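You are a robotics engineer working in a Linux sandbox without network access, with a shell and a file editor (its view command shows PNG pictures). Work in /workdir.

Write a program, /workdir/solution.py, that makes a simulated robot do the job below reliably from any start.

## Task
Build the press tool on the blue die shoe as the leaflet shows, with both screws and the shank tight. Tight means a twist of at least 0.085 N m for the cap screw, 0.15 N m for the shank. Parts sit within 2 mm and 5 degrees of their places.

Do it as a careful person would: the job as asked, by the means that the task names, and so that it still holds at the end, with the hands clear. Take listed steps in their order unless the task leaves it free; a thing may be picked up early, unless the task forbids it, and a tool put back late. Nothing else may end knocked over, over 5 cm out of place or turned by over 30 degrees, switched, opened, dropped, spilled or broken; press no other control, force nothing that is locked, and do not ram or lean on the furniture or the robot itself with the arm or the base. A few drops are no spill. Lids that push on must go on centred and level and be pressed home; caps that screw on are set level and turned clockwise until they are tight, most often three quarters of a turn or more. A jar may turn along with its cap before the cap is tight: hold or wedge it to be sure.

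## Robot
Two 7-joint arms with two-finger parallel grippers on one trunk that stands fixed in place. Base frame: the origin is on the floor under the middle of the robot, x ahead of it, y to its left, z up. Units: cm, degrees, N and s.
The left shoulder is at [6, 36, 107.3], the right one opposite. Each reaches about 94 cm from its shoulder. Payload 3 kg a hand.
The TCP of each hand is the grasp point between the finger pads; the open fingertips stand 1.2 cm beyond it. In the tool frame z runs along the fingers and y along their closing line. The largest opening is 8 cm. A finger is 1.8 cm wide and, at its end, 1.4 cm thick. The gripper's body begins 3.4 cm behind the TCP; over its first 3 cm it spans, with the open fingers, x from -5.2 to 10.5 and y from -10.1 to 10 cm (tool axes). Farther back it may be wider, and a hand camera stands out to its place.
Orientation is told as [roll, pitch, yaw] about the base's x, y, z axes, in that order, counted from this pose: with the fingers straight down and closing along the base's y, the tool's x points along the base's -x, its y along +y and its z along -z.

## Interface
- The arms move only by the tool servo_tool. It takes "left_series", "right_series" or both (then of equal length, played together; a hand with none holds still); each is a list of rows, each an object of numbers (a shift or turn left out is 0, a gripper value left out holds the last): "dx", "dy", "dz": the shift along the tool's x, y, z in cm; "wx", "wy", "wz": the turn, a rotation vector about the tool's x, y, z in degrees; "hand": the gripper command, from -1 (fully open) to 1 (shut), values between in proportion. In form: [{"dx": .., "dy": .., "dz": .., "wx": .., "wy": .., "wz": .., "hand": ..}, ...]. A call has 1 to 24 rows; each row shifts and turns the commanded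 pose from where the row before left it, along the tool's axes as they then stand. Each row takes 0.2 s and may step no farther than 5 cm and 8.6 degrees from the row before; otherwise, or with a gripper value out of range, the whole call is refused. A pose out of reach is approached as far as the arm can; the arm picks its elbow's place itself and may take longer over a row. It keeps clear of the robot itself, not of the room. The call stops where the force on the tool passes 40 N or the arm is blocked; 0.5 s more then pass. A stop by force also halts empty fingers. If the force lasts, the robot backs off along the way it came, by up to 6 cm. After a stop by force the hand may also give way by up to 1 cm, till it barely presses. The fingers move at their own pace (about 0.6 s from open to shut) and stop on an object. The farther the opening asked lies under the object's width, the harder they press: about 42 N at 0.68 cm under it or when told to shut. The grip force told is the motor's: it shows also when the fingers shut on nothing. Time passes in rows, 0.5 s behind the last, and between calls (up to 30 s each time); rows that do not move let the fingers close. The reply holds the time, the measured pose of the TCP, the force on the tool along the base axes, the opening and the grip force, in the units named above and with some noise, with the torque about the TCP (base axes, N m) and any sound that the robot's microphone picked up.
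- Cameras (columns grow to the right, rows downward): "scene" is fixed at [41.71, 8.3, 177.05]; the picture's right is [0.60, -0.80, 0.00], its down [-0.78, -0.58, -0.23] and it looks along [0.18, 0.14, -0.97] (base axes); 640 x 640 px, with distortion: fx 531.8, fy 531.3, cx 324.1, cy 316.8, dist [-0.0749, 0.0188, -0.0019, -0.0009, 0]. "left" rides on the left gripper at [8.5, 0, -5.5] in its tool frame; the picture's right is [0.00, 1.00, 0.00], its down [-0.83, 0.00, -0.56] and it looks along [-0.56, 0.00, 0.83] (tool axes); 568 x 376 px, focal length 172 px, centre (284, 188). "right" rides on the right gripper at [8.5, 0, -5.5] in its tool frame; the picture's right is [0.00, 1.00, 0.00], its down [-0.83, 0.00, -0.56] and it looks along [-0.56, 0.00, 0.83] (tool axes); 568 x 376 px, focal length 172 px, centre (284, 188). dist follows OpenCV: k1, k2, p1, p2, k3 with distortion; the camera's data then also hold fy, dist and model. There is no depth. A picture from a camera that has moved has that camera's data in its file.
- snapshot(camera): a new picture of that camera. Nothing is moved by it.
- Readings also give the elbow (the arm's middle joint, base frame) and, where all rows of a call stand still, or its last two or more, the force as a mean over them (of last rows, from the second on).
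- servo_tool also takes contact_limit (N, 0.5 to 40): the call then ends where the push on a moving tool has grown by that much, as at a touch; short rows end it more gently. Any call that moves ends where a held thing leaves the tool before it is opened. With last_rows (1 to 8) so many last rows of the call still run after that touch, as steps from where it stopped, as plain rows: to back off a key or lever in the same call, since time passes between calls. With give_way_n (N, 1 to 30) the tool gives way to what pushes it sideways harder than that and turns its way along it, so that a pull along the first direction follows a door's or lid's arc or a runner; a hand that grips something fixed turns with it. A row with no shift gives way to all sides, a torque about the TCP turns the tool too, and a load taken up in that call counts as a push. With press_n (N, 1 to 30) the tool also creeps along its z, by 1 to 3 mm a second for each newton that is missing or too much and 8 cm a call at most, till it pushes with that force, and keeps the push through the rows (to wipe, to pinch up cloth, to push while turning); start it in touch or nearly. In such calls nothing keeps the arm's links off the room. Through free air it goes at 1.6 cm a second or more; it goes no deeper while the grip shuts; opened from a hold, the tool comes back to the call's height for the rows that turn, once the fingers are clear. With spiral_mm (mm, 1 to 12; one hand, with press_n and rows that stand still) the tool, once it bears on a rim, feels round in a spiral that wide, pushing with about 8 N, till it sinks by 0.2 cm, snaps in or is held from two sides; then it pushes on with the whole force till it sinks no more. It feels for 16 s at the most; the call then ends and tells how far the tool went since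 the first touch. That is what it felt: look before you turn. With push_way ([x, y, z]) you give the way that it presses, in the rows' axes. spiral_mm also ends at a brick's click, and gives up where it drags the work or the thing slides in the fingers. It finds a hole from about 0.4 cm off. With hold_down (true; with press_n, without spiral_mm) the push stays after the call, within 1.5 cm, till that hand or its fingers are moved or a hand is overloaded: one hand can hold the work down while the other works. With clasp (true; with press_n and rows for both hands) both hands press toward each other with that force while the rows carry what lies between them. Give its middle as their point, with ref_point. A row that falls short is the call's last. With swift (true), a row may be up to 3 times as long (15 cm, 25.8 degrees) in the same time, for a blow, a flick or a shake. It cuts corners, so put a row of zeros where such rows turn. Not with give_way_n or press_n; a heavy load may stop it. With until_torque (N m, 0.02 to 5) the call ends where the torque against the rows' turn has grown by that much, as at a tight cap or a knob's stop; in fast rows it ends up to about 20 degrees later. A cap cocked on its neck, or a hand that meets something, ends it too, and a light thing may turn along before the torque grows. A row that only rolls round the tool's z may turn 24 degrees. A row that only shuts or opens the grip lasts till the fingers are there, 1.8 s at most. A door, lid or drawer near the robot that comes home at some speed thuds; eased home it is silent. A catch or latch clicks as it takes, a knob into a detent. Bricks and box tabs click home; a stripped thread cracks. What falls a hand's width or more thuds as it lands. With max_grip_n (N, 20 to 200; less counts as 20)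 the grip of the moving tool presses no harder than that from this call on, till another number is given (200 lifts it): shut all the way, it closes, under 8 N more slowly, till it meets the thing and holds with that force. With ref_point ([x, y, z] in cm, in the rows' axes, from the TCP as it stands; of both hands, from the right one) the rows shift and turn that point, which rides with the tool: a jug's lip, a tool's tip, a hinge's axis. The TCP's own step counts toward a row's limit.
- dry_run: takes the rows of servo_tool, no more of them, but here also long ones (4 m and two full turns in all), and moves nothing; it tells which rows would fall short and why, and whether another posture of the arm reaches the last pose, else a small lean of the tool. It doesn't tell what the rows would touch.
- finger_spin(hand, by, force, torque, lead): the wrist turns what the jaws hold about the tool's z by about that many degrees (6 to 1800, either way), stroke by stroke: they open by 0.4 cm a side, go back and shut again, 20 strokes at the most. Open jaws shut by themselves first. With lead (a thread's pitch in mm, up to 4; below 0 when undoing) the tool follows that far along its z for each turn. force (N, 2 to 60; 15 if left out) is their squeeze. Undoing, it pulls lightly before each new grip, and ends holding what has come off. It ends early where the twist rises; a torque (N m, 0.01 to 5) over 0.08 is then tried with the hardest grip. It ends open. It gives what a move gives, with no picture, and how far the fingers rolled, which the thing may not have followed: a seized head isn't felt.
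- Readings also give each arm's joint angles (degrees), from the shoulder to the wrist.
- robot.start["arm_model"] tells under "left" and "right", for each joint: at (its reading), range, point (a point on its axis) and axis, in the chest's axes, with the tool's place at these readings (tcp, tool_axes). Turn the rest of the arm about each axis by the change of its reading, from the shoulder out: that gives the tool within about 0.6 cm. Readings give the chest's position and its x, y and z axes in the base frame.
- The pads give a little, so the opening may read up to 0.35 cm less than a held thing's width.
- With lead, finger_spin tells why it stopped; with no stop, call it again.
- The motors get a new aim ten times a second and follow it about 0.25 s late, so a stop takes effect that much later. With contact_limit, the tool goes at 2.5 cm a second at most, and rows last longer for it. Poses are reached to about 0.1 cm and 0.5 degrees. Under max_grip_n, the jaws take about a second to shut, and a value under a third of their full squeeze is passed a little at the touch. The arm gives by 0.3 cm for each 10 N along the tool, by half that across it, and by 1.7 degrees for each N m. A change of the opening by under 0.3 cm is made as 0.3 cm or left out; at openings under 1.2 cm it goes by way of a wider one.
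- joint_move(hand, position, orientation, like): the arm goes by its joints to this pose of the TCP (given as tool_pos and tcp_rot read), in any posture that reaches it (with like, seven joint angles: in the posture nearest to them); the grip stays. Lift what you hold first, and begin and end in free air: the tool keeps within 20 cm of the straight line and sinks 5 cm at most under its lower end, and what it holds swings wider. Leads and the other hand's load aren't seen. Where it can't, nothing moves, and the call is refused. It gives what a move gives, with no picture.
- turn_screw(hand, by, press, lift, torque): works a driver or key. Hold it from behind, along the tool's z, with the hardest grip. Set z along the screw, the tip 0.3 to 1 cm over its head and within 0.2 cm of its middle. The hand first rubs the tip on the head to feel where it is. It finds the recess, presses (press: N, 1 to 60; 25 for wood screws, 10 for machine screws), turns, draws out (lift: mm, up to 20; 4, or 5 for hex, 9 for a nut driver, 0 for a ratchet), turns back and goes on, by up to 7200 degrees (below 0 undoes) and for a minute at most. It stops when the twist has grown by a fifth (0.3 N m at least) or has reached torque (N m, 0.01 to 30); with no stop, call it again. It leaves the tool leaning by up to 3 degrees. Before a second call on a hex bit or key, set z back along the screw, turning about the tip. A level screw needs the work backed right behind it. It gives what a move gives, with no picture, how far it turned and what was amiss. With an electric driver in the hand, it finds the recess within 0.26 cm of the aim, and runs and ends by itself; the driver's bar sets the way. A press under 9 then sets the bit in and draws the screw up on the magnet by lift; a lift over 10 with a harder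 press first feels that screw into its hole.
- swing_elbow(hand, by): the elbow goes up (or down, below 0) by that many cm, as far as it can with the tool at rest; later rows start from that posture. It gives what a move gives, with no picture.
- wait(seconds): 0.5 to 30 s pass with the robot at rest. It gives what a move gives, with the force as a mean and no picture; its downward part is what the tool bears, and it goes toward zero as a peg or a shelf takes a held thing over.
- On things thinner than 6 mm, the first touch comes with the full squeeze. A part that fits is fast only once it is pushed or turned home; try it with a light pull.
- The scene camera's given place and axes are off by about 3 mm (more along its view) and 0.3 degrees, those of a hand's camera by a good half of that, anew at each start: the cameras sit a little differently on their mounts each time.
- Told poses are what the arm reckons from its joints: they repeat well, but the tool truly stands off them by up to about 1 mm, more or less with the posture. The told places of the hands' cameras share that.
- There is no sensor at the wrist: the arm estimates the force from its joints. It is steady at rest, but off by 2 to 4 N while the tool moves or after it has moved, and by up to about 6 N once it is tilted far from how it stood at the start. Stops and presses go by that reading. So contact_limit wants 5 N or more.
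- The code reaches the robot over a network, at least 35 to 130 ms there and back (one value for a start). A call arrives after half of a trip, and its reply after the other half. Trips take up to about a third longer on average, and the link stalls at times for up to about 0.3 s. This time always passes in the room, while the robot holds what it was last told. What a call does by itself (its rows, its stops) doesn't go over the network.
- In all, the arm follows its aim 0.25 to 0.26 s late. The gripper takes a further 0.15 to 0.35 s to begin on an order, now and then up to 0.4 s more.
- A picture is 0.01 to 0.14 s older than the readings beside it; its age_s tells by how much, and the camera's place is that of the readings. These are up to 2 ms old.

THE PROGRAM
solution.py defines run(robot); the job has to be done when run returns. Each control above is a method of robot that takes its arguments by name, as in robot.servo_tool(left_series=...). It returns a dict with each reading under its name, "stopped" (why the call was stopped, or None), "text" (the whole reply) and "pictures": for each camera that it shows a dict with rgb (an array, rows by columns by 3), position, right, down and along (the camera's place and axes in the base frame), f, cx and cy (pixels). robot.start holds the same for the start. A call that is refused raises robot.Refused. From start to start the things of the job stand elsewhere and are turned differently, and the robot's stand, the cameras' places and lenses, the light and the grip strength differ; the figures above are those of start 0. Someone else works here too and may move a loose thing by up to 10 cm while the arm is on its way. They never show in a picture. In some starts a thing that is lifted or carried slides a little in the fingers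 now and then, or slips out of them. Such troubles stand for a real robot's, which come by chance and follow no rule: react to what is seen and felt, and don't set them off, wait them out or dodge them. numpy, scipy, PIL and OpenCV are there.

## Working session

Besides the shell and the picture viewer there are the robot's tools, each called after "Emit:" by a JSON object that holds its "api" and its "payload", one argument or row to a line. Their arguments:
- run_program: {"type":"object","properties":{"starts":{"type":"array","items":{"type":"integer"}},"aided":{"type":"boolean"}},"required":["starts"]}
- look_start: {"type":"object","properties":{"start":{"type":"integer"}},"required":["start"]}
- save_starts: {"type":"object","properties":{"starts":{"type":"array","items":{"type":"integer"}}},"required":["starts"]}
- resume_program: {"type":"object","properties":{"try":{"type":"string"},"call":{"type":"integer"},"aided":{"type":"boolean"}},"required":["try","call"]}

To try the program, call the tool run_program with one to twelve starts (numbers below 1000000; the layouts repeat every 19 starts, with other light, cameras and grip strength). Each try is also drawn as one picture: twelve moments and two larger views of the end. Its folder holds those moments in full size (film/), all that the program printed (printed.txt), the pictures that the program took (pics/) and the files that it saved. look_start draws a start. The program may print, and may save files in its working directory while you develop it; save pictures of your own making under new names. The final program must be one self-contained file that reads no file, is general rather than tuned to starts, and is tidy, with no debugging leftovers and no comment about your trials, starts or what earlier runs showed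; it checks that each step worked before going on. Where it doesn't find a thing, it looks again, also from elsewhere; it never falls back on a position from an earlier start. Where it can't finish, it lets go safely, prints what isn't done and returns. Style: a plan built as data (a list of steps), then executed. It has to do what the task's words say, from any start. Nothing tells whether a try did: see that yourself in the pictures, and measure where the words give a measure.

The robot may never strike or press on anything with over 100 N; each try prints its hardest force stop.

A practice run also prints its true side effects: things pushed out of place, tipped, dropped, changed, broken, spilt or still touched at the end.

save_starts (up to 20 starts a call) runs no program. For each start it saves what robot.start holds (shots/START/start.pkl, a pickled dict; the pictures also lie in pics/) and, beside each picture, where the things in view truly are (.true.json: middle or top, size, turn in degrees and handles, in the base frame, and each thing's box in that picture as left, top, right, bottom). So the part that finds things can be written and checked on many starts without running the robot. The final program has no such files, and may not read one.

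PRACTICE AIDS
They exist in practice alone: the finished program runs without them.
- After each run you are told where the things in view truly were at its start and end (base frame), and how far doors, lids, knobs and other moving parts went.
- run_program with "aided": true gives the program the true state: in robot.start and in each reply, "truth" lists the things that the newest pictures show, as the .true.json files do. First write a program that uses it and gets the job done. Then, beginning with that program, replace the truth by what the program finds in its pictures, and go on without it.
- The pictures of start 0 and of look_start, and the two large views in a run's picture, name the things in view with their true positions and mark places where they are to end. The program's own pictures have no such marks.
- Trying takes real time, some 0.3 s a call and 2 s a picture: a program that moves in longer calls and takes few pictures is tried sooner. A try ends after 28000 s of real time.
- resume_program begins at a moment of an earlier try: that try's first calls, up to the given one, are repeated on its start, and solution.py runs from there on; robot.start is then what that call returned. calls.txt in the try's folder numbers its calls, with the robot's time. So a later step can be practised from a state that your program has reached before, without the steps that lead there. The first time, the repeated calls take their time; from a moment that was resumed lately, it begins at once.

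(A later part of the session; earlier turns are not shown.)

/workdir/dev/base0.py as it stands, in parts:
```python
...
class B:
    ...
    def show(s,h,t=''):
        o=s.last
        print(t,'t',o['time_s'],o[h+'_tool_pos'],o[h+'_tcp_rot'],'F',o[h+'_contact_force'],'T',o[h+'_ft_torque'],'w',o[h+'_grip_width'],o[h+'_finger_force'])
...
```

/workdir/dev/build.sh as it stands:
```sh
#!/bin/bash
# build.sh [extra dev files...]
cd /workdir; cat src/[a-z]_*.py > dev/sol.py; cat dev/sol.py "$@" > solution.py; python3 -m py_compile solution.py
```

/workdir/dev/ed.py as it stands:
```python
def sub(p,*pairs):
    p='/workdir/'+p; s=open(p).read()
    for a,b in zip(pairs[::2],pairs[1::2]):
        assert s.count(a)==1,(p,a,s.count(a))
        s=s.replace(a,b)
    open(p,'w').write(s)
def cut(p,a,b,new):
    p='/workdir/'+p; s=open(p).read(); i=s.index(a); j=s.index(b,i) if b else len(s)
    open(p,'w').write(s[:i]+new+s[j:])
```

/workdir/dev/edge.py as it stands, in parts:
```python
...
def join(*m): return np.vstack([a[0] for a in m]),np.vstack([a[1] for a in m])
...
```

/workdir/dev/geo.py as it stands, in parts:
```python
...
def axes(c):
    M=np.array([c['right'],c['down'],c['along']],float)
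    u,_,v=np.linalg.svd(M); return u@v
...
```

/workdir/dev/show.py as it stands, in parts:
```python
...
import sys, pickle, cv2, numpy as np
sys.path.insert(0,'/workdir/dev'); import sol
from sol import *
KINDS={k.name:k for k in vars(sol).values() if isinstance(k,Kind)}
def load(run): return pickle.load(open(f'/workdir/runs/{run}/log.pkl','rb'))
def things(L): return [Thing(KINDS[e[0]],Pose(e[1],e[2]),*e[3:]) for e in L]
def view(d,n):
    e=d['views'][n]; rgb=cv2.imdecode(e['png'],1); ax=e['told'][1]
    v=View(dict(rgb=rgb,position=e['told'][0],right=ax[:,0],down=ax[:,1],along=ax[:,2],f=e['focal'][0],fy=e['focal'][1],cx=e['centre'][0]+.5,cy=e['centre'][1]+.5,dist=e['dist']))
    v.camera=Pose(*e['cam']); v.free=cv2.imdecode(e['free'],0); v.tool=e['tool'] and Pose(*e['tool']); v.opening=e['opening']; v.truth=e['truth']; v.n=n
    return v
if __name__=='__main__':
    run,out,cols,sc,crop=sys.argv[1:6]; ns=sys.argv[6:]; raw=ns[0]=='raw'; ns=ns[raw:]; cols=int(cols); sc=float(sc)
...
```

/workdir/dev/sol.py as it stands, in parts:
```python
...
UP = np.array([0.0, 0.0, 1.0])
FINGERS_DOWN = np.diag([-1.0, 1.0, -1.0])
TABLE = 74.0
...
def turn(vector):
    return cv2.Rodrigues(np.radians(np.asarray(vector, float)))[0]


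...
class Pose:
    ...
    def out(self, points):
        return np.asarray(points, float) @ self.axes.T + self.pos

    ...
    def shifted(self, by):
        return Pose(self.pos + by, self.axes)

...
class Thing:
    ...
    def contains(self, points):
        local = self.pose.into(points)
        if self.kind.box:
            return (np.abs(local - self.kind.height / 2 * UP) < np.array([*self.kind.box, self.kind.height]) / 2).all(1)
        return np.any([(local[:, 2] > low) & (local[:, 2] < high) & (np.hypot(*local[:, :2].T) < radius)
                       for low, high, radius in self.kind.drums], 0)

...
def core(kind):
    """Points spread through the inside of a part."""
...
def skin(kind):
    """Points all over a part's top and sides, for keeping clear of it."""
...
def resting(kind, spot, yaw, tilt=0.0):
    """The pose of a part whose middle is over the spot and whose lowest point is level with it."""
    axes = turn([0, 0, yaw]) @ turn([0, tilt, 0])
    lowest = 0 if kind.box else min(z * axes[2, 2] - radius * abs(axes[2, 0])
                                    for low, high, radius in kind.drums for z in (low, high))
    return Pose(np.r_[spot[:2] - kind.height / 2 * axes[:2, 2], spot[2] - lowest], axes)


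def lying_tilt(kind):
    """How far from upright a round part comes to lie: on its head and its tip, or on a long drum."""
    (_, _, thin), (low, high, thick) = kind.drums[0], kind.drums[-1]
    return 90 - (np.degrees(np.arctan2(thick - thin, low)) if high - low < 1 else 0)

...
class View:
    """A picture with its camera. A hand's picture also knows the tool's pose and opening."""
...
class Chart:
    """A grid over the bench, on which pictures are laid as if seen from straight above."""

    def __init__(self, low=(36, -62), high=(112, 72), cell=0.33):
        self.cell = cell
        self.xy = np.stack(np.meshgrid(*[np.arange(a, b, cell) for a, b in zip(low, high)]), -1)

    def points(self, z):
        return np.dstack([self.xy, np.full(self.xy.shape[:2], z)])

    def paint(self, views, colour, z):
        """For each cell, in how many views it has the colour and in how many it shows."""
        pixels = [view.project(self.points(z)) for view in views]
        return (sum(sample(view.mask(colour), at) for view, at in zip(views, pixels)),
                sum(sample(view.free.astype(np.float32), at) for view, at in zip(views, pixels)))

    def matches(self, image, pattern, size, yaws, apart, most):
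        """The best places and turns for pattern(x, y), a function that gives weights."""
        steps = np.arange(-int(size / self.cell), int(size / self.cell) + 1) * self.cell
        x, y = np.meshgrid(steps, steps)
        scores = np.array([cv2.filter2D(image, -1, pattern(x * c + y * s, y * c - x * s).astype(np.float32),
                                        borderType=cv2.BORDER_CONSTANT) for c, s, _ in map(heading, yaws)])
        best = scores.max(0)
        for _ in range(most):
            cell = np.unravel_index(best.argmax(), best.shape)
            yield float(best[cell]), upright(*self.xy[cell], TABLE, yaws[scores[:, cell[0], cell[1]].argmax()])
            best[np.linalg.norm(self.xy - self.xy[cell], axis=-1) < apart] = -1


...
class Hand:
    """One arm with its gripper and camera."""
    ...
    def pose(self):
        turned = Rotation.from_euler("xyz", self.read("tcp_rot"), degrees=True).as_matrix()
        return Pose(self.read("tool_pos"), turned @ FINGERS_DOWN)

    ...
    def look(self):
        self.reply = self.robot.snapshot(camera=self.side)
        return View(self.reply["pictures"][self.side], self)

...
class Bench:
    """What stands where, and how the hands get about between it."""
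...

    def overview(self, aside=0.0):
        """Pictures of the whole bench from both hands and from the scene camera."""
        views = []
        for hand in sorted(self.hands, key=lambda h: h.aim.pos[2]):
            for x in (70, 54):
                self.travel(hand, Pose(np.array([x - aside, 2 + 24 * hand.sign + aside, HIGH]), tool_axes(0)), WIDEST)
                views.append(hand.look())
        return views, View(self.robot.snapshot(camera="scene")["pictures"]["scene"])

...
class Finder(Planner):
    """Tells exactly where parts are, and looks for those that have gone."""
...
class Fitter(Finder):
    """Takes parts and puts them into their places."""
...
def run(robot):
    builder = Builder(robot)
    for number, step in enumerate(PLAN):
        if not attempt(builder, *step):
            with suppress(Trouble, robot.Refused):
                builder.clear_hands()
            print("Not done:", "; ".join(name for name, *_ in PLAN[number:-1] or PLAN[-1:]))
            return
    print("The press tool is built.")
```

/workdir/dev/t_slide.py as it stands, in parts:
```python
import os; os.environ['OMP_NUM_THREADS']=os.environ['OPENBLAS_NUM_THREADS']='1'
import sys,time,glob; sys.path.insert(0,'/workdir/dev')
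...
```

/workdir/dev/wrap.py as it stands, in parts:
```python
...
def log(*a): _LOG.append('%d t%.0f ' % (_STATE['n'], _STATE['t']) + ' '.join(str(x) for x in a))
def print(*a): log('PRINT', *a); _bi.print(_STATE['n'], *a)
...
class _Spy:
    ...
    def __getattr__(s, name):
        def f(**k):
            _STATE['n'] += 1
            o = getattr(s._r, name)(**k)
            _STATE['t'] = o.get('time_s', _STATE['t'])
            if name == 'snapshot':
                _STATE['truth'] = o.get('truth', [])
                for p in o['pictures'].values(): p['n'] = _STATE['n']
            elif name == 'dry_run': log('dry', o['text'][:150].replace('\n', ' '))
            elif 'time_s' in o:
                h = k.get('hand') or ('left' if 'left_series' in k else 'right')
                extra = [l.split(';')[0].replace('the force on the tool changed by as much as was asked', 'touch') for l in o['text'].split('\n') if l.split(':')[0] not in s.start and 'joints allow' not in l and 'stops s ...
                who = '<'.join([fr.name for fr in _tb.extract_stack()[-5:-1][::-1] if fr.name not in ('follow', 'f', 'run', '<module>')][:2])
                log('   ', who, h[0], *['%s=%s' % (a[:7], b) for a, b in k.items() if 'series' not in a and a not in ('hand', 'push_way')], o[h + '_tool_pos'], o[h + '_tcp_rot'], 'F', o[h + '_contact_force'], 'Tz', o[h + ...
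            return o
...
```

Emit:
{"api": "run_program", "payload": {
  "starts": [19,20,21,22,23,24,25,26,27,28,32,33],
  "aided": true
}}

```text
start 19: the program ran to its end; ended at 3 s after 2 calls; force stops 0; side effects: none; picture: runs/021_start19/film.png
truly, at the start (base frame, cm): guide pillar middle [57.5, 43.9, 79.3], turned -85.0 degrees; die bush middle [51.7, 11.9, 75.1], turned 88.0 degrees; die spring middle [82.4, 13.4, 75.5], turned 114.0 degrees; punch middle [57.8, 39.4, 77.3], turned -85.0 degrees; guide pillar middle [52.7, 43.5, 79.3], turned -85.0 degrees; die bush middle [60.2, 19.7, 75.1], turned 7.0 degrees; die spring middle [74.3, 20.2, 75.5], turned 88.0 degrees; punch middle [53.0, 39.0, 77.3], turned -85.0 degrees; stripper plate middle [53.4, -15.1, 75.8], turned -91.0 degrees; punch plate middle [60.6, -15.2, 76.0], turned -91.0 degrees; clamp bridge middle [67.8, -15.3, 76.3], turned -91.0 degrees; cap screw middle [58.1, 35.4, 76.7], turned -85.0 degrees; cap screw middle [53.3, 35.0, 76.7], turned -85.0 degrees; shank middle [56.1, 30.2, 77.6], turned -85.0 degrees; hex driver middle [81.0, -21.4, 80.9], turned -95.0 degrees; wooden rest middle [60.6, -15.2, 74.7], turned -91.0 degrees
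truly, at the end (base frame, cm): guide pillar middle [57.5, 43.9, 79.3], turned -85.0 degrees; die bush middle [51.7, 11.9, 75.1], turned 88.0 degrees; die spring middle [82.4, 13.4, 75.5], turned 114.0 degrees; punch middle [57.8, 39.4, 77.3], turned -85.0 degrees; guide pillar middle [52.7, 43.5, 79.3], turned -85.0 degrees; die bush middle [60.2, 19.7, 75.1], turned 7.0 degrees; die spring middle [74.3, 20.2, 75.5], turned 88.0 degrees; punch middle [53.0, 39.0, 77.3], turned -85.0 degrees; stripper plate middle [53.4, -15.1, 75.8], turned -91.0 degrees; punch plate middle [60.6, -15.2, 76.0], turned -91.0 degrees; clamp bridge middle [67.8, -15.3, 76.3], turned -91.0 degrees; cap screw middle [58.1, 35.4, 76.7], turned -85.0 degrees; cap screw middle [53.3, 35.0, 76.7], turned -85.0 degrees; shank middle [56.1, 30.2, 77.6], turned -85.0 degrees; hex driver middle [81.0, -21.4, 80.9], turned -95.0 degrees; driver stand middle [81.2, -21.3, 76.0], turned -95.0 degrees
2                    ^^^^^^^^^
  File "solution.py", line 795, in pose
    turned = Rotation.from_euler("xyz", self.read("tcp_rot"), degrees=True).as_matrix()
                                        ~~~~~~~~~^^^^^^^^^^^
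  File "solution.py", line 791, in read
    return np.array(self.reply[f"{self.side}_{name}"], float)
                    ~~~~~~~~~~^^^^^^^^^^^^^^^^^^^^^^^
KeyError: 'right_tcp_rot'

start 20: the program ran to its end; ended at 3 s after 3 calls; force stops 0; side effects: none; picture: runs/021_start20/film.png
truly, at the start (base frame, cm): guide pillar middle [66.1, 29.0, 79.3], turned -104.0 degrees; die bush middle [61.9, 40.3, 75.1], turned 64.0 degrees; die spring middle [81.5, 27.1, 75.5], turned -108.0 degrees; punch middle [65.0, 24.6, 77.3], turned -104.0 degrees; guide pillar middle [61.5, 30.2, 79.3], turned -104.0 degrees; die bush middle [47.6, 0.9, 75.1], turned 65.0 degrees; die spring middle [51.7, 9.4, 75.5], turned -118.0 degrees; punch middle [60.4, 25.8, 77.3], turned -104.0 degrees; stripper plate middle [48.8, -33.4, 75.8], turned -84.0 degrees; punch plate middle [56.0, -32.6, 76.0], turned -84.0 degrees; clamp bridge middle [63.1, -31.9, 76.3], turned -84.0 degrees; cap screw middle [64.0, 20.7, 76.7], turned -104.0 degrees; cap screw middle [59.4, 21.9, 76.7], turned -104.0 degrees; shank middle [60.5, 16.5, 77.6], turned -104.0 degrees; hex driver middle [68.8, -16.2, 80.9], turned -128.0 degrees; driver stand middle [69.0, -16.3, 76.0], turned -128.0 degrees
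truly, at the end (base frame, cm): guide pillar middle [66.1, 29.0, 79.3], turned -104.0 degrees; die bush middle [61.9, 40.3, 75.1], turned 64.0 degrees; die spring middle [81.5, 27.1, 75.5], turned -108.0 degrees; punch middle [65.0, 24.6, 77.3], turned -104.0 degrees; guide pillar middle [61.5, 30.2, 79.3], turned -104.0 degrees; die bush middle [47.6, 0.9, 75.1], turned 65.0 degrees; die spring middle [51.7, 9.4, 75.5], turned -118.0 degrees; punch middle [60.4, 25.8, 77.3], turned -104.0 degrees; punch plate middle [56.0, -32.6, 76.0], turned -84.0 degrees; clamp bridge middle [63.1, -31.9, 76.3], turned -84.0 degrees; cap screw middle [64.0, 20.7, 76.7], turned -104.0 degrees; cap screw middle [59.4, 21.9, 76.7], turned -104.0 degrees; shank middle [60.5, 16.5, 77.6], turned -104.0 degrees; hex driver middle [68.8, -16.2, 80.9], turned -128.0 degrees; driver stand middle [69.0, -16.3, 76.0], turned -128.0 degrees; white tool block middle [61.9, 22.3, 75.3], turned -104.0 degrees
3                    ^^^^^^^^^
  File "solution.py", line 795, in pose
    turned = Rotation.from_euler("xyz", self.read("tcp_rot"), degrees=True).as_matrix()
                                        ~~~~~~~~~^^^^^^^^^^^
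  File "solution.py", line 791, in read
    return np.array(self.reply[f"{self.side}_{name}"], float)
                    ~~~~~~~~~~^^^^^^^^^^^^^^^^^^^^^^^
KeyError: 'right_tcp_rot'

start 21: the program ran to its end; ended at 4 s after 3 calls; force stops 0; side effects: none; picture: runs/021_start21/film.png
truly, at the start (base frame, cm): guide pillar middle [73.9, 20.8, 79.3], turned -84.0 degrees; die bush middle [82.3, 20.9, 75.1], turned -146.0 degrees; die spring middle [84.7, -5.3, 75.5], turned -151.0 degrees; punch middle [74.4, 16.3, 77.3], turned -84.0 degrees; guide pillar middle [69.2, 20.3, 79.3], turned -84.0 degrees; die bush middle [62.9, -7.8, 75.1], turned -120.0 degrees; die spring middle [84.7, -20.7, 75.5], turned 178.0 degrees; punch middle [69.6, 15.8, 77.3], turned -84.0 degrees; stripper plate middle [59.1, -36.8, 75.8], turned -84.0 degrees; punch plate middle [66.3, -36.1, 76.0], turned -84.0 degrees; clamp bridge middle [73.4, -35.3, 76.3], turned -84.0 degrees; cap screw middle [74.8, 12.4, 76.7], turned -84.0 degrees; cap screw middle [70.1, 11.9, 76.7], turned -84.0 degrees; shank middle [73.0, 7.1, 77.6], turned -84.0 degrees; wooden rest middle [66.3, -36.1, 74.7], turned -84.0 degrees; white tool block middle [72.3, 13.1, 75.3], turned -84.0 degrees
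truly, at the end (base frame, cm): guide pillar middle [73.9, 20.8, 79.3], turned -84.0 degrees; die bush middle [82.3, 20.9, 75.1], turned -146.0 degrees; die spring middle [84.7, -5.3, 75.5], turned -151.0 degrees; punch middle [74.4, 16.3, 77.3], turned -84.0 degrees; guide pillar middle [69.2, 20.3, 79.3], turned -84.0 degrees; die bush middle [62.9, -7.8, 75.1], turned -120.0 degrees; die spring middle [84.7, -20.7, 75.5], turned 178.0 degrees; punch middle [69.6, 15.8, 77.3], turned -84.0 degrees; stripper plate middle [59.1, -36.8, 75.8], turned -84.0 degrees; punch plate middle [66.3, -36.1, 76.0], turned -84.0 degrees; clamp bridge middle [73.4, -35.3, 76.3], turned -84.0 degrees; cap screw middle [74.8, 12.4, 76.7], turned -84.0 degrees; cap screw middle [70.1, 11.9, 76.7], turned -84.0 degrees; shank middle [73.0, 7.1, 77.6], turned -84.0 degrees; wooden rest middle [66.3, -36.1, 74.7], turned -84.0 degrees; hex driver middle [84.8, -43.1, 80.9], turned -53.0 degrees
3                    ^^^^^^^^^
  File "solution.py", line 795, in pose
    turned = Rotation.from_euler("xyz", self.read("tcp_rot"), degrees=True).as_matrix()
                                        ~~~~~~~~~^^^^^^^^^^^
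  File "solution.py", line 791, in read
    return np.array(self.reply[f"{self.side}_{name}"], float)
                    ~~~~~~~~~~^^^^^^^^^^^^^^^^^^^^^^^
KeyError: 'right_tcp_rot'

start 22: the program ran to its end; ended at 4 s after 3 calls; force stops 0; side effects: none; picture: runs/021_start22/film.png
truly, at the start (base frame, cm): guide pillar middle [57.2, 28.9, 79.3], turned -118.0 degrees; die bush middle [64.7, 47.9, 75.1], turned -113.0 degrees; die spring middle [73.3, 8.1, 75.5], turned 178.0 degrees; punch middle [55.0, 24.9, 77.3], turned -118.0 degrees; guide pillar middle [52.9, 31.2, 79.3], turned -118.0 degrees; die bush middle [72.1, 21.9, 75.1], turned -126.0 degrees; die spring middle [73.1, -4.5, 75.5], turned -126.0 degrees; punch middle [50.8, 27.2, 77.3], turned -118.0 degrees; stripper plate middle [48.8, -25.3, 75.8], turned -68.0 degrees; punch plate middle [55.4, -22.6, 76.0], turned -68.0 degrees; clamp bridge middle [62.1, -19.9, 76.3], turned -68.0 degrees; cap screw middle [53.1, 21.4, 76.7], turned -118.0 degrees; cap screw middle [48.9, 23.7, 76.7], turned -118.0 degrees; shank middle [48.6, 18.2, 77.6], turned -118.0 degrees; hex driver middle [76.5, -19.7, 80.9], turned -80.0 degrees; wooden rest middle [55.4, -22.6, 74.7], turned -68.0 degrees
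truly, at the end (base frame, cm): guide pillar middle [57.2, 28.9, 79.3], turned -118.0 degrees; die bush middle [64.7, 47.9, 75.1], turned -113.0 degrees; die spring middle [73.3, 8.1, 75.5], turned 178.0 degrees; punch middle [55.0, 24.9, 77.3], turned -118.0 degrees; guide pillar middle [52.9, 31.2, 79.3], turned -118.0 degrees; die bush middle [72.1, 21.9, 75.1], turned -126.0 degrees; die spring middle [73.1, -4.5, 75.5], turned -126.0 degrees; punch middle [50.8, 27.2, 77.3], turned -118.0 degrees; stripper plate middle [48.8, -25.3, 75.8], turned -68.0 degrees; punch plate middle [55.4, -22.6, 76.0], turned -68.0 degrees; clamp bridge middle [62.1, -19.9, 76.3], turned -68.0 degrees; cap screw middle [53.1, 21.4, 76.7], turned -118.0 degrees; cap screw middle [48.9, 23.7, 76.7], turned -118.0 degrees; shank middle [48.6, 18.2, 77.6], turned -118.0 degrees; hex driver middle [76.5, -19.7, 80.9], turned -80.0 degrees; wooden rest middle [55.4, -22.6, 74.7], turned -68.0 degrees
3                     ^^^^^^^^^
  File "solution.py", line 795, in pose
    turned = Rotation.from_euler("xyz", self.read("tcp_rot"), degrees=True).as_matrix()
                                        ~~~~~~~~~^^^^^^^^^^^
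  File "solution.py", line 791, in read
    return np.array(self.reply[f"{self.side}_{name}"], float)
                    ~~~~~~~~~~^^^^^^^^^^^^^^^^^^^^^^^
KeyError: 'left_tcp_rot'

start 23: the program ran to its end; ended at 4 s after 3 calls; force stops 0; side effects: none; picture: runs/021_start23/film.png
truly, at the start (base frame, cm): guide pillar middle [56.9, 23.2, 79.3], turned -80.0 degrees; die bush middle [77.5, 27.1, 75.1], turned -74.0 degrees; die spring middle [48.8, -8.2, 75.5], turned 117.0 degrees; punch middle [57.6, 18.8, 77.3], turned -80.0 degrees; guide pillar middle [52.1, 22.4, 79.3], turned -80.0 degrees; die bush middle [53.6, -15.6, 75.1], turned 5.0 degrees; die spring middle [68.9, 15.6, 75.5], turned -125.0 degrees; punch middle [52.9, 18.0, 77.3], turned -80.0 degrees; stripper plate middle [56.1, -33.9, 75.8], turned -80.0 degrees; punch plate middle [63.2, -32.7, 76.0], turned -80.0 degrees; clamp bridge middle [70.3, -31.5, 76.3], turned -80.0 degrees; cap screw middle [58.3, 14.9, 76.7], turned -80.0 degrees; cap screw middle [53.5, 14.1, 76.7], turned -80.0 degrees; shank middle [56.7, 9.5, 77.6], turned -80.0 degrees; white tool block middle [55.7, 15.4, 75.3], turned -80.0 degrees; wooden rest middle [63.2, -32.7, 74.7], turned -80.0 degrees
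truly, at the end (base frame, cm): guide pillar middle [56.9, 23.2, 79.3], turned -80.0 degrees; die bush middle [77.5, 27.1, 75.1], turned -74.0 degrees; die spring middle [48.8, -8.2, 75.5], turned 117.0 degrees; punch middle [57.6, 18.8, 77.3], turned -80.0 degrees; guide pillar middle [52.1, 22.4, 79.3], turned -80.0 degrees; die bush middle [53.6, -15.6, 75.1], turned 5.0 degrees; die spring middle [68.9, 15.6, 75.5], turned -125.0 degrees; punch middle [52.9, 18.0, 77.3], turned -80.0 degrees; stripper plate middle [56.1, -33.9, 75.8], turned -80.0 degrees; punch plate middle [63.2, -32.7, 76.0], turned -80.0 degrees; clamp bridge middle [70.3, -31.5, 76.3], turned -80.0 degrees; cap screw middle [58.3, 14.9, 76.7], turned -80.0 degrees; cap screw middle [53.5, 14.1, 76.7], turned -80.0 degrees; shank middle [56.7, 9.5, 77.6], turned -80.0 degrees; wooden rest middle [63.2, -32.7, 74.7], turned -80.0 degrees; white tool block middle [55.7, 15.4, 75.3], turned -80.0 degrees
3                     ^^^^^^^^^
  File "solution.py", line 795, in pose
    turned = Rotation.from_euler("xyz", self.read("tcp_rot"), degrees=True).as_matrix()
                                        ~~~~~~~~~^^^^^^^^^^^
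  File "solution.py", line 791, in read
    return np.array(self.reply[f"{self.side}_{name}"], float)
                    ~~~~~~~~~~^^^^^^^^^^^^^^^^^^^^^^^
KeyError: 'left_tcp_rot'

start 24: the program ran to its end; ended at 2 s after 2 calls; force stops 0; side effects: none; picture: runs/021_start24/film.png
truly, at the start (base frame, cm): guide pillar middle [65.5, 29.1, 79.3], turned -103.0 degrees; die bush middle [61.5, 5.3, 75.1], turned -152.0 degrees; die spring middle [73.7, 21.7, 75.5], turned 176.0 degrees; punch middle [64.5, 24.7, 77.3], turned -103.0 degrees; guide pillar middle [60.8, 30.2, 79.3], turned -103.0 degrees; die bush middle [57.9, 0.0, 75.1], turned -81.0 degrees; die spring middle [88.5, 13.6, 75.5], turned 107.0 degrees; punch middle [59.8, 25.8, 77.3], turned -103.0 degrees; stripper plate middle [61.3, -13.4, 75.8], turned -116.0 degrees; punch plate middle [67.8, -16.6, 76.0], turned -116.0 degrees; clamp bridge middle [74.3, -19.7, 76.3], turned -116.0 degrees; cap screw middle [63.6, 20.8, 76.7], turned -103.0 degrees; cap screw middle [58.9, 21.9, 76.7], turned -103.0 degrees; shank middle [60.1, 16.5, 77.6], turned -103.0 degrees; hex driver middle [86.1, -22.2, 80.9], turned -82.0 degrees; wooden rest middle [67.8, -16.6, 74.7], turned -116.0 degrees
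truly, at the end (base frame, cm): guide pillar middle [65.5, 29.1, 79.3], turned -103.0 degrees; die bush middle [61.5, 5.3, 75.1], turned -152.0 degrees; die spring middle [73.7, 21.7, 75.5], turned 176.0 degrees; punch middle [64.5, 24.7, 77.3], turned -103.0 degrees; guide pillar middle [60.8, 30.2, 79.3], turned -103.0 degrees; die bush middle [57.9, 0.0, 75.1], turned -81.0 degrees; die spring middle [88.5, 13.6, 75.5], turned 107.0 degrees; punch middle [59.8, 25.8, 77.3], turned -103.0 degrees; stripper plate middle [61.3, -13.4, 75.8], turned -116.0 degrees; punch plate middle [67.8, -16.6, 76.0], turned -116.0 degrees; clamp bridge middle [74.3, -19.7, 76.3], turned -116.0 degrees; cap screw middle [63.6, 20.8, 76.7], turned -103.0 degrees; cap screw middle [58.9, 21.9, 76.7], turned -103.0 degrees; shank middle [60.1, 16.5, 77.6], turned -103.0 degrees; hex driver middle [86.1, -22.2, 80.9], turned -82.0 degrees; white tool block middle [61.5, 22.3, 75.3], turned -103.0 degrees
2                     ^^^^^^^^^
  File "solution.py", line 795, in pose
    turned = Rotation.from_euler("xyz", self.read("tcp_rot"), degrees=True).as_matrix()
                                        ~~~~~~~~~^^^^^^^^^^^
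  File "solution.py", line 791, in read
    return np.array(self.reply[f"{self.side}_{name}"], float)
                    ~~~~~~~~~~^^^^^^^^^^^^^^^^^^^^^^^
KeyError: 'left_tcp_rot'

start 25: the program ran to its end; ended at 4 s after 3 calls; force stops 0; side effects: none; picture: runs/021_start25/film.png
truly, at the start (base frame, cm): guide pillar middle [54.3, 24.7, 79.3], turned -89.0 degrees; die bush middle [69.7, -3.1, 75.1], turned -24.0 degrees; die spring middle [55.5, 4.1, 75.5], turned -103.0 degrees; punch middle [54.4, 20.2, 77.3], turned -89.0 degrees; guide pillar middle [49.5, 24.6, 79.3], turned -89.0 degrees; die bush middle [72.3, -15.1, 75.1], turned 129.0 degrees; die spring middle [67.3, 24.3, 75.5], turned 25.0 degrees; punch middle [49.6, 20.1, 77.3], turned -89.0 degrees; stripper plate middle [48.2, -33.1, 75.8], turned -108.0 degrees; punch plate middle [55.1, -35.4, 76.0], turned -108.0 degrees; clamp bridge middle [61.9, -37.6, 76.3], turned -108.0 degrees; cap screw middle [54.5, 16.2, 76.7], turned -89.0 degrees; cap screw middle [49.7, 16.1, 76.7], turned -89.0 degrees; shank middle [52.2, 11.2, 77.6], turned -89.0 degrees; hex driver middle [74.8, -33.0, 80.9], turned -111.0 degrees; white tool block middle [52.0, 17.2, 75.3], turned -89.0 degrees
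truly, at the end (base frame, cm): guide pillar middle [54.3, 24.7, 79.3], turned -89.0 degrees; die bush middle [69.7, -3.1, 75.1], turned -24.0 degrees; die spring middle [55.5, 4.1, 75.5], turned -103.0 degrees; punch middle [54.4, 20.2, 77.3], turned -89.0 degrees; guide pillar middle [49.5, 24.6, 79.3], turned -89.0 degrees; die bush middle [72.3, -15.1, 75.1], turned 129.0 degrees; die spring middle [67.3, 24.3, 75.5], turned 25.0 degrees; punch middle [49.6, 20.1, 77.3], turned -89.0 degrees; stripper plate middle [48.2, -33.1, 75.8], turned -108.0 degrees; punch plate middle [55.1, -35.4, 76.0], turned -108.0 degrees; clamp bridge middle [61.9, -37.6, 76.3], turned -108.0 degrees; cap screw middle [54.5, 16.2, 76.7], turned -89.0 degrees; cap screw middle [49.7, 16.1, 76.7], turned -89.0 degrees; shank middle [52.2, 11.2, 77.6], turned -89.0 degrees; hex driver middle [74.8, -33.0, 80.9], turned -111.0 degrees; wooden rest middle [55.1, -35.4, 74.7], turned -108.0 degrees
3                     ^^^^^^^^^
  File "solution.py", line 795, in pose
    turned = Rotation.from_euler("xyz", self.read("tcp_rot"), degrees=True).as_matrix()
                                        ~~~~~~~~~^^^^^^^^^^^
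  File "solution.py", line 791, in read
    return np.array(self.reply[f"{self.side}_{name}"], float)
                    ~~~~~~~~~~^^^^^^^^^^^^^^^^^^^^^^^
KeyError: 'left_tcp_rot'

start 26: the program ran to its end; ended at 3 s after 2 calls; force stops 0; side effects: none; picture: runs/021_start26/film.png
truly, at the start (base frame, cm): guide pillar middle [56.2, 31.6, 79.3], turned -115.0 degrees; die bush middle [52.9, 10.0, 75.1], turned 76.0 degrees; die spring middle [69.8, 6.6, 75.5], turned 34.0 degrees; punch middle [54.3, 27.6, 77.3], turned -115.0 degrees; guide pillar middle [51.9, 33.7, 79.3], turned -115.0 degrees; die bush middle [54.3, 1.1, 75.1], turned -19.0 degrees; die spring middle [49.5, -1.9, 75.5], turned 17.0 degrees; punch middle [49.9, 29.6, 77.3], turned -115.0 degrees; stripper plate middle [48.1, -18.4, 75.8], turned -108.0 degrees; punch plate middle [54.9, -20.6, 76.0], turned -108.0 degrees; clamp bridge middle [61.7, -22.9, 76.3], turned -108.0 degrees; cap screw middle [52.6, 24.0, 76.7], turned -115.0 degrees; cap screw middle [48.2, 26.0, 76.7], turned -115.0 degrees; shank middle [48.3, 20.4, 77.6], turned -115.0 degrees; white tool block middle [50.8, 25.9, 75.3], turned -115.0 degrees; wooden rest middle [54.9, -20.6, 74.7], turned -108.0 degrees
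truly, at the end (base frame, cm): guide pillar middle [56.2, 31.6, 79.3], turned -115.0 degrees; die bush middle [52.9, 10.0, 75.1], turned 76.0 degrees; die spring middle [69.8, 6.6, 75.5], turned 34.0 degrees; punch middle [54.3, 27.6, 77.3], turned -115.0 degrees; guide pillar middle [51.9, 33.7, 79.3], turned -115.0 degrees; die bush middle [54.3, 1.1, 75.1], turned -19.0 degrees; die spring middle [49.5, -1.9, 75.5], turned 17.0 degrees; punch middle [49.9, 29.6, 77.3], turned -115.0 degrees; stripper plate middle [48.1, -18.4, 75.8], turned -108.0 degrees; punch plate middle [54.9, -20.6, 76.0], turned -108.0 degrees; clamp bridge middle [61.7, -22.9, 76.3], turned -108.0 degrees; cap screw middle [52.6, 24.0, 76.7], turned -115.0 degrees; cap screw middle [48.2, 26.0, 76.7], turned -115.0 degrees; shank middle [48.3, 20.4, 77.6], turned -115.0 degrees; white tool block middle [50.8, 25.9, 75.3], turned -115.0 degrees; wooden rest middle [54.9, -20.6, 74.7], turned -108.0 degrees
2                     ^^^^^^^^^
  File "solution.py", line 795, in pose
    turned = Rotation.from_euler("xyz", self.read("tcp_rot"), degrees=True).as_matrix()
                                        ~~~~~~~~~^^^^^^^^^^^
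  File "solution.py", line 791, in read
    return np.array(self.reply[f"{self.side}_{name}"], float)
                    ~~~~~~~~~~^^^^^^^^^^^^^^^^^^^^^^^
KeyError: 'left_tcp_rot'

start 27: the program ran to its end; ended at 3 s after 3 calls; force stops 0; side effects: none; picture: runs/021_start27/film.png
truly, at the start (base frame, cm): guide pillar middle [54.7, 20.8, 79.3], turned -109.0 degrees; die bush middle [60.0, 19.6, 75.1], turned -100.0 degrees; die spring middle [51.5, 37.3, 75.5], turned -32.0 degrees; punch middle [53.2, 16.6, 77.3], turned -109.0 degrees; guide pillar middle [50.2, 22.4, 79.3], turned -109.0 degrees; die bush middle [65.0, 32.3, 75.1], turned -153.0 degrees; die spring middle [42.8, 30.3, 75.5], turned -42.0 degrees; punch middle [48.7, 18.2, 77.3], turned -109.0 degrees; stripper plate middle [51.8, -26.4, 75.8], turned -101.0 degrees; punch plate middle [58.9, -27.9, 76.0], turned -101.0 degrees; clamp bridge middle [66.0, -29.3, 76.3], turned -101.0 degrees; cap screw middle [51.9, 12.8, 76.7], turned -109.0 degrees; cap screw middle [47.4, 14.4, 76.7], turned -109.0 degrees; shank middle [48.0, 8.9, 77.6], turned -109.0 degrees; hex driver middle [74.5, -11.8, 80.9], turned -63.0 degrees; driver stand middle [74.6, -11.6, 76.0], turned -63.0 degrees
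truly, at the end (base frame, cm): guide pillar middle [54.7, 20.8, 79.3], turned -109.0 degrees; die bush middle [60.0, 19.6, 75.1], turned -100.0 degrees; die spring middle [51.5, 37.3, 75.5], turned -32.0 degrees; punch middle [53.2, 16.6, 77.3], turned -109.0 degrees; guide pillar middle [50.2, 22.4, 79.3], turned -109.0 degrees; die bush middle [65.0, 32.3, 75.1], turned -153.0 degrees; die spring middle [42.8, 30.3, 75.5], turned -42.0 degrees; punch middle [48.7, 18.2, 77.3], turned -109.0 degrees; stripper plate middle [51.8, -26.4, 75.8], turned -101.0 degrees; punch plate middle [58.9, -27.9, 76.0], turned -101.0 degrees; clamp bridge middle [66.0, -29.3, 76.3], turned -101.0 degrees; cap screw middle [51.9, 12.8, 76.7], turned -109.0 degrees; cap screw middle [47.4, 14.4, 76.7], turned -109.0 degrees; shank middle [48.0, 8.9, 77.6], turned -109.0 degrees; hex driver middle [74.5, -11.8, 80.9], turned -63.0 degrees; driver stand middle [74.6, -11.6, 76.0], turned -63.0 degrees
3                    ^^^^^^^^^
  File "solution.py", line 795, in pose
    turned = Rotation.from_euler("xyz", self.read("tcp_rot"), degrees=True).as_matrix()
                                        ~~~~~~~~~^^^^^^^^^^^
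  File "solution.py", line 791, in read
    return np.array(self.reply[f"{self.side}_{name}"], float)
                    ~~~~~~~~~~^^^^^^^^^^^^^^^^^^^^^^^
KeyError: 'right_tcp_rot'

start 28: the program ran to its end; ended at 4 s after 3 calls; force stops 0; side effects: none; picture: runs/021_start28/film.png
truly, at the start (base frame, cm): guide pillar middle [54.9, 16.7, 79.3], turned -87.0 degrees; die bush middle [55.4, -7.7, 75.1], turned -20.0 degrees; die spring middle [60.6, 30.5, 75.5], turned -170.0 degrees; punch middle [55.2, 12.2, 77.3], turned -87.0 degrees; guide pillar middle [50.1, 16.5, 79.3], turned -87.0 degrees; die bush middle [75.1, -3.1, 75.1], turned 143.0 degrees; die spring middle [62.0, 2.6, 75.5], turned -152.0 degrees; punch middle [50.4, 12.0, 77.3], turned -87.0 degrees; stripper plate middle [52.6, -42.4, 75.8], turned -83.0 degrees; punch plate middle [59.7, -41.5, 76.0], turned -83.0 degrees; clamp bridge middle [66.9, -40.6, 76.3], turned -83.0 degrees; cap screw middle [55.4, 8.3, 76.7], turned -87.0 degrees; cap screw middle [50.6, 8.0, 76.7], turned -87.0 degrees; shank middle [53.3, 3.1, 77.6], turned -87.0 degrees; white tool block middle [52.9, 9.1, 75.3], turned -87.0 degrees; hex driver middle [77.3, -35.6, 80.9], turned -122.0 degrees
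truly, at the end (base frame, cm): guide pillar middle [54.9, 16.7, 79.3], turned -87.0 degrees; die bush middle [55.4, -7.7, 75.1], turned -20.0 degrees; die spring middle [60.6, 30.5, 75.5], turned -170.0 degrees; punch middle [55.2, 12.2, 77.3], turned -87.0 degrees; guide pillar middle [50.1, 16.5, 79.3], turned -87.0 degrees; die bush middle [75.1, -3.1, 75.1], turned 143.0 degrees; die spring middle [62.0, 2.6, 75.5], turned -152.0 degrees; punch middle [50.4, 12.0, 77.3], turned -87.0 degrees; stripper plate middle [52.6, -42.4, 75.8], turned -83.0 degrees; punch plate middle [59.7, -41.5, 76.0], turned -83.0 degrees; clamp bridge middle [66.9, -40.6, 76.3], turned -83.0 degrees; cap screw middle [55.4, 8.3, 76.7], turned -87.0 degrees; cap screw middle [50.6, 8.0, 76.7], turned -87.0 degrees; shank middle [53.3, 3.1, 77.6], turned -87.0 degrees; hex driver middle [77.3, -35.6, 80.9], turned -122.0 degrees; white tool block middle [52.9, 9.1, 75.3], turned -87.0 degrees
3                    ^^^^^^^^^
  File "solution.py", line 795, in pose
    turned = Rotation.from_euler("xyz", self.read("tcp_rot"), degrees=True).as_matrix()
                                        ~~~~~~~~~^^^^^^^^^^^
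  File "solution.py", line 791, in read
    return np.array(self.reply[f"{self.side}_{name}"], float)
                    ~~~~~~~~~~^^^^^^^^^^^^^^^^^^^^^^^
KeyError: 'right_tcp_rot'

start 32: the program ran to its end; ended at 5 s after 3 calls; force stops 0; side effects: none; picture: runs/021_start32/film.png
truly, at the start (base frame, cm): guide pillar middle [82.2, 31.5, 79.3], turned -89.0 degrees; die bush middle [90.9, 20.9, 75.1], turned -96.0 degrees; die spring middle [82.8, 37.4, 75.5], turned 61.0 degrees; punch middle [82.3, 27.0, 77.3], turned -89.0 degrees; guide pillar middle [77.4, 31.4, 79.3], turned -89.0 degrees; die bush middle [69.3, 2.6, 75.1], turned -149.0 degrees; die spring middle [68.4, -14.7, 75.5], turned 6.0 degrees; punch middle [77.5, 26.9, 77.3], turned -89.0 degrees; stripper plate middle [65.9, -30.7, 75.8], turned -104.0 degrees; punch plate middle [72.9, -32.5, 76.0], turned -104.0 degrees; clamp bridge middle [79.8, -34.3, 76.3], turned -104.0 degrees; cap screw middle [82.3, 23.0, 76.7], turned -89.0 degrees; cap screw middle [77.5, 22.9, 76.7], turned -89.0 degrees; shank middle [80.0, 18.0, 77.6], turned -89.0 degrees; wooden rest middle [72.9, -32.5, 74.7], turned -104.0 degrees
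truly, at the end (base frame, cm): guide pillar middle [82.2, 31.5, 79.3], turned -89.0 degrees; die bush middle [90.9, 20.9, 75.1], turned -96.0 degrees; die spring middle [82.8, 37.4, 75.5], turned 61.0 degrees; punch middle [82.3, 27.0, 77.3], turned -89.0 degrees; guide pillar middle [77.4, 31.4, 79.3], turned -89.0 degrees; die bush middle [69.3, 2.6, 75.1], turned -149.0 degrees; die spring middle [68.4, -14.7, 75.5], turned 6.0 degrees; punch middle [77.5, 26.9, 77.3], turned -89.0 degrees; stripper plate middle [65.9, -30.7, 75.8], turned -104.0 degrees; punch plate middle [72.9, -32.5, 76.0], turned -104.0 degrees; clamp bridge middle [79.8, -34.3, 76.3], turned -104.0 degrees; cap screw middle [82.3, 23.0, 76.7], turned -89.0 degrees; cap screw middle [77.5, 22.9, 76.7], turned -89.0 degrees; shank middle [80.0, 18.0, 77.6], turned -89.0 degrees; white tool block middle [79.9, 24.0, 75.3], turned -89.0 degrees; wooden rest middle [72.9, -32.5, 74.7], turned -104.0 degrees
3                     ^^^^^^^^^
  File "solution.py", line 795, in pose
    turned = Rotation.from_euler("xyz", self.read("tcp_rot"), degrees=True).as_matrix()
                                        ~~~~~~~~~^^^^^^^^^^^
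  File "solution.py", line 791, in read
    return np.array(self.reply[f"{self.side}_{name}"], float)
                    ~~~~~~~~~~^^^^^^^^^^^^^^^^^^^^^^^
KeyError: 'left_tcp_rot'

start 33: the program ran to its end; ended at 2 s after 2 calls; force stops 0; side effects: none; picture: runs/021_start33/film.png
truly, at the start (base frame, cm): guide pillar middle [78.0, 39.6, 79.3], turned -99.0 degrees; die bush middle [68.5, 1.4, 75.1], turned 61.0 degrees; die spring middle [89.8, 23.7, 75.5], turned 80.0 degrees; punch middle [77.3, 35.2, 77.3], turned -99.0 degrees; guide pillar middle [73.3, 40.4, 79.3], turned -99.0 degrees; die bush middle [85.9, 0.0, 75.1], turned -60.0 degrees; die spring middle [66.7, -3.7, 75.5], turned -1.0 degrees; punch middle [72.6, 35.9, 77.3], turned -99.0 degrees; stripper plate middle [66.8, -21.4, 75.8], turned -61.0 degrees; punch plate middle [73.1, -17.9, 76.0], turned -61.0 degrees; clamp bridge middle [79.3, -14.4, 76.3], turned -61.0 degrees; cap screw middle [76.7, 31.2, 76.7], turned -99.0 degrees; cap screw middle [72.0, 32.0, 76.7], turned -99.0 degrees; shank middle [73.6, 26.7, 77.6], turned -99.0 degrees; wooden rest middle [73.1, -17.9, 74.7], turned -61.0 degrees; hex driver middle [90.6, -20.3, 80.9], turned -68.0 degrees
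truly, at the end (base frame, cm): guide pillar middle [78.0, 39.6, 79.3], turned -99.0 degrees; die bush middle [68.5, 1.4, 75.1], turned 61.0 degrees; die spring middle [89.8, 23.7, 75.5], turned 80.0 degrees; punch middle [77.3, 35.2, 77.3], turned -99.0 degrees; guide pillar middle [73.3, 40.4, 79.3], turned -99.0 degrees; die bush middle [85.9, 0.0, 75.1], turned -60.0 degrees; die spring middle [66.7, -3.7, 75.5], turned -1.0 degrees; punch middle [72.6, 35.9, 77.3], turned -99.0 degrees; stripper plate middle [66.8, -21.4, 75.8], turned -61.0 degrees; punch plate middle [73.1, -17.9, 76.0], turned -61.0 degrees; clamp bridge middle [79.3, -14.4, 76.3], turned -61.0 degrees; cap screw middle [76.7, 31.2, 76.7], turned -99.0 degrees; cap screw middle [72.0, 32.0, 76.7], turned -99.0 degrees; shank middle [73.6, 26.7, 77.6], turned -99.0 degrees; hex driver middle [90.6, -20.3, 80.9], turned -68.0 degrees; wooden rest middle [73.1, -17.9, 74.7], turned -61.0 degrees
2                    ^^^^^^^^^
  File "solution.py", line 795, in pose
    turned = Rotation.from_euler("xyz", self.read("tcp_rot"), degrees=True).as_matrix()
                                        ~~~~~~~~~^^^^^^^^^^^
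  File "solution.py", line 791, in read
    return np.array(self.reply[f"{self.side}_{name}"], float)
                    ~~~~~~~~~~^^^^^^^^^^^^^^^^^^^^^^^
KeyError: 'right_tcp_rot'
```

```bash
cd /workdir && python3 - <<'E'
import sys; sys.path.insert(0,'/workdir/dev')
from ed import *
sub('src/e_arm.py','''        self.reply = self.robot.snapshot(camera=self.side)
        return View(self.reply["pictures"][self.side], self)''','''        self.reply = self.robot.wait(seconds=0.5)
        return View(self.robot.snapshot(camera=self.side)["pictures"][self.side], self)''')
E
cat > dev/fake.py <<'E'
# fake.py layouts|all drop_probability [seed] [v] : kinematic stand-in to exercise the control flow and the planner
import os; os.environ['OMP_NUM_THREADS']=os.environ['OPENBLAS_NUM_THREADS']='1'
import sys,glob,pickle,time,traceback; sys.path.insert(0,'/workdir/dev')
import show, sol
from sol import *
from multiprocessing import Pool
np.set_printoptions(precision=1, suppress=True, linewidth=200); cv2.setNumThreads(1)
class Refused(Exception): pass
class Fake:
    Refused=Refused
    def __init__(s,lay,p,seed):
        s.start=pickle.load(open(f'/workdir/shots/{lay}/start.pkl','rb')); s.rng=np.random.default_rng([seed,lay]); s.p=p
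        s.pose={h:Hand(s,h).pose for h in ('left','right')}; s.w={'left':8.,'right':8.}; s.held={'left':None,'right':None}; s.n=0; s.tz=0; s.true={}; s.log=[]; s.near=9
    def reply(s,stopped=None):
        r=dict(stopped=stopped,text='')
        for h,p in s.pose.items():
            r[h+'_tool_pos']=p.pos; r[h+'_tcp_rot']=Rotation.from_matrix(p.axes@FINGERS_DOWN).as_euler('xyz',degrees=True); r[h+'_grip_width']=s.w[h]; r[h+'_ft_torque']=[0,0,s.tz]; r[h+'_contact_force']=[0,0,0]
        return r
    def servo_tool(s,contact_limit=None,**k):
        (name,rows),=k.items(); h=name[:-7]; s.n+=1; b=s.b; assert 1<=len(rows)<=24
        who=[f.name for f in traceback.extract_stack()]; s.tz=.4*('wind' in who)
        drop=s.rng.integers(len(rows)) if s.held[h] and 'travel' in who and s.rng.random()<s.p/2 else -1
        for i,r in enumerate(rows):
            d=np.array([r[c] for c in ('dx','dy','dz')]); w=np.array([r[c] for c in ('wx','wy','wz')])
            assert np.linalg.norm(d)<=5 and (np.linalg.norm(w)<=8.6 or (abs(w[2])<=24 and not d.any() and not w[:2].any())),r
            s.pose[h]=s.pose[h]@Pose(d,turn(w))
            if 'hand' in r:
                want=4*(1-r['hand'])
                if want>0: s.held[h]=None; s.w[h]=want
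                elif not s.held[h]:
                    t=min((t for t in b.things if t.kind.grip),key=lambda t:np.linalg.norm(np.vstack([t.pose.out(core(t.kind)),t.middle])-s.pose[h].pos,axis=1).min())
                    if s.w[h]>0: s.held[h]=t; s.w[h]=t.kind.width-.1
            if i==drop:
                t=s.held[h]; s.held[h]=None; s.w[h]=0; s.fall(t,s.pose[h].pos); return s.reply('the held thing left the tool')
        return s.reply()
    def fall(s,t,at):
        k=t.kind; others=[o for o in s.b.things if o is not t]
        for _ in range(999):
            spot=np.r_[at[:2]+s.rng.normal(0,4+_/20,2),TABLE]
            p=resting(k,spot,s.rng.uniform(0,360),0 if k.box or (k.stands and s.rng.random()<.4) else lying_tilt(k)); P=p.out(skin(k))+.05*UP
            if not any(o.contains(P).any() or Thing(k,p).contains(o.pose.out(skin(o.kind))).any() for o in others): break
        s.true[k]=p; s.log.append('  DROP %s at %s tilt %.0f'%(k.name,spot,p.tilt))
    def wait(s,seconds): return s.reply()
    def dry_run(s,**k): assert all(1<=len(r)<=24 for r in k.values()),k; return dict(text='ok')
    def snapshot(s,camera): return dict(pictures={camera:s.start['pictures'][camera]})
def job(a):
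    lay,p,seed=a; R=Fake(lay,p,seed); t0=time.time()
    d=show.load([r for r in sorted(glob.glob('/workdir/runs/0[12][089]_start%d'%lay)) if os.path.exists(r+'/log.pkl')][-1].split('/')[-1])
    vs=[show.view(d,n) for n in sorted(d['views'])[1:6]]
    def overview(b,aside=0): O['overview'](b,aside); return vs[:4],vs[4]
    def init(b,r): O['init'](b,r); R.b=b
    def refine_(views,kind,pose,*a,**k): r=O['refine'](views,kind,pose,*a,**k) if (views[0] in vs or 'v' in sys.argv) else 0; return r if views[0] in vs else (pose,.8)
    def seated(b,view,thing,seat): return O['seated'](b,view,thing,seat).shifted(-.6*UP*thing.built)
    def locate_(views,kind,near,spread,others,guesses=()):
        if 'v' in sys.argv: O['locate'](views,kind,near,spread,others,guesses)
        p=R.true[kind]; return [(.9 if np.abs(Thing(kind,p).middle-near)[:2].max()<spread else .3,p)]
    def put(b,place,stance):
        k=b.load.thing.kind; R.log.append('  put %s %s tilt %.0f'%(k.name,place.pos,place.tilt)); R.true[k]=resting(k,np.r_[place.pos[:2],TABLE],0) if 5<place.tilt<30 else place; O['put'](b,place,stance)
    def take(b,g):
        if g.thing.handled or g.cost>8: R.log.append('  take %s %s cost %.1f lean %s'%(g.thing.kind.name,g.hand.side,g.cost,[int(np.degrees(np.arcsin(-t.axes[2,0]))) for t in g.tools]))
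        O['take'](b,g)
    Bench.overview=overview; Bench.__init__=init; Hand.calibrate=lambda h,v,shoe:shoe; sol.refine=refine_; Finder.sight_seated=seated; sol.locate=locate_; Fitter.put_down=put; Fitter.take=take
    sol.find_slide=lambda v,k,h:('v' in sys.argv and O['slide'](v,k,h),h)[1]; sol.search=lambda v,k,p,*a,**kw:O['search'](v,k,p,*a,**kw) if v in vs or 'v' in sys.argv else p
    sol.print=lambda *a:R.log.append(' '.join(a)[:110]) if 'left the tool' not in a[0] else 0
    try: sol.run(R)
    except Exception: R.log.append(traceback.format_exc()[-600:])
    ok=R.log[-1].startswith('The press'); L=R.log[:-1] if ok else R.log
    if ok and 'q' in sys.argv: L=[]
    if not ok and 'q' in sys.argv: L=L[max([i for i,l in enumerate(L) if 'DROP' in l]+[0]):]
    return '\n'.join(['layout %d %s drops %d calls %d %.0fs'%(lay,'ok' if ok else 'FAIL',sum('DROP' in l for l in R.log),R.n,time.time()-t0)]+list(dict.fromkeys(L)))
O=dict(overview=Bench.overview,init=Bench.__init__,refine=refine,seated=Finder.sight_seated,locate=locate,put=Fitter.put_down,take=Fitter.take,slide=find_slide,search=search)
if __name__=='__main__':
    lays=range(19) if sys.argv[1]=='all' else map(int,sys.argv[1].split(',')); seed=int(sys.argv[3]) if sys.argv[3:] else 0
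    for r in Pool(2).imap(job,[(l,float(sys.argv[2]),seed) for l in lays]): print(r,flush=True)
E
dev/build.sh dev/wrap.py; time python3 dev/fake.py 0,13 0 0 v
```

```text
layout 0 ok drops 0 calls 359 18s
  take punch left cost 14.2 lean [-26, -26]
  take punch left cost 15.1 lean [26, 26]
  put hex driver [ 81.2 -21.1  74.5] tilt 0
layout 13 ok drops 0 calls 386 20s
  take die bush right cost 9.0 lean [8, 8]
  take die bush left cost 15.3 lean [-26, -26]
  put die bush [65.7 13.2 74. ] tilt 0
  take die bush right cost 3.0 lean [0, 0]
  take punch left cost 18.0 lean [-34, -34]
  take punch left cost 15.1 lean [26, 26]
  take hex driver right cost 22.7 lean [-34, -34, -34]
  put hex driver [ 92.1 -15.4  74.5] tilt 0
real	0m20.508s
user	0m36.018s
sys	0m1.983s
```

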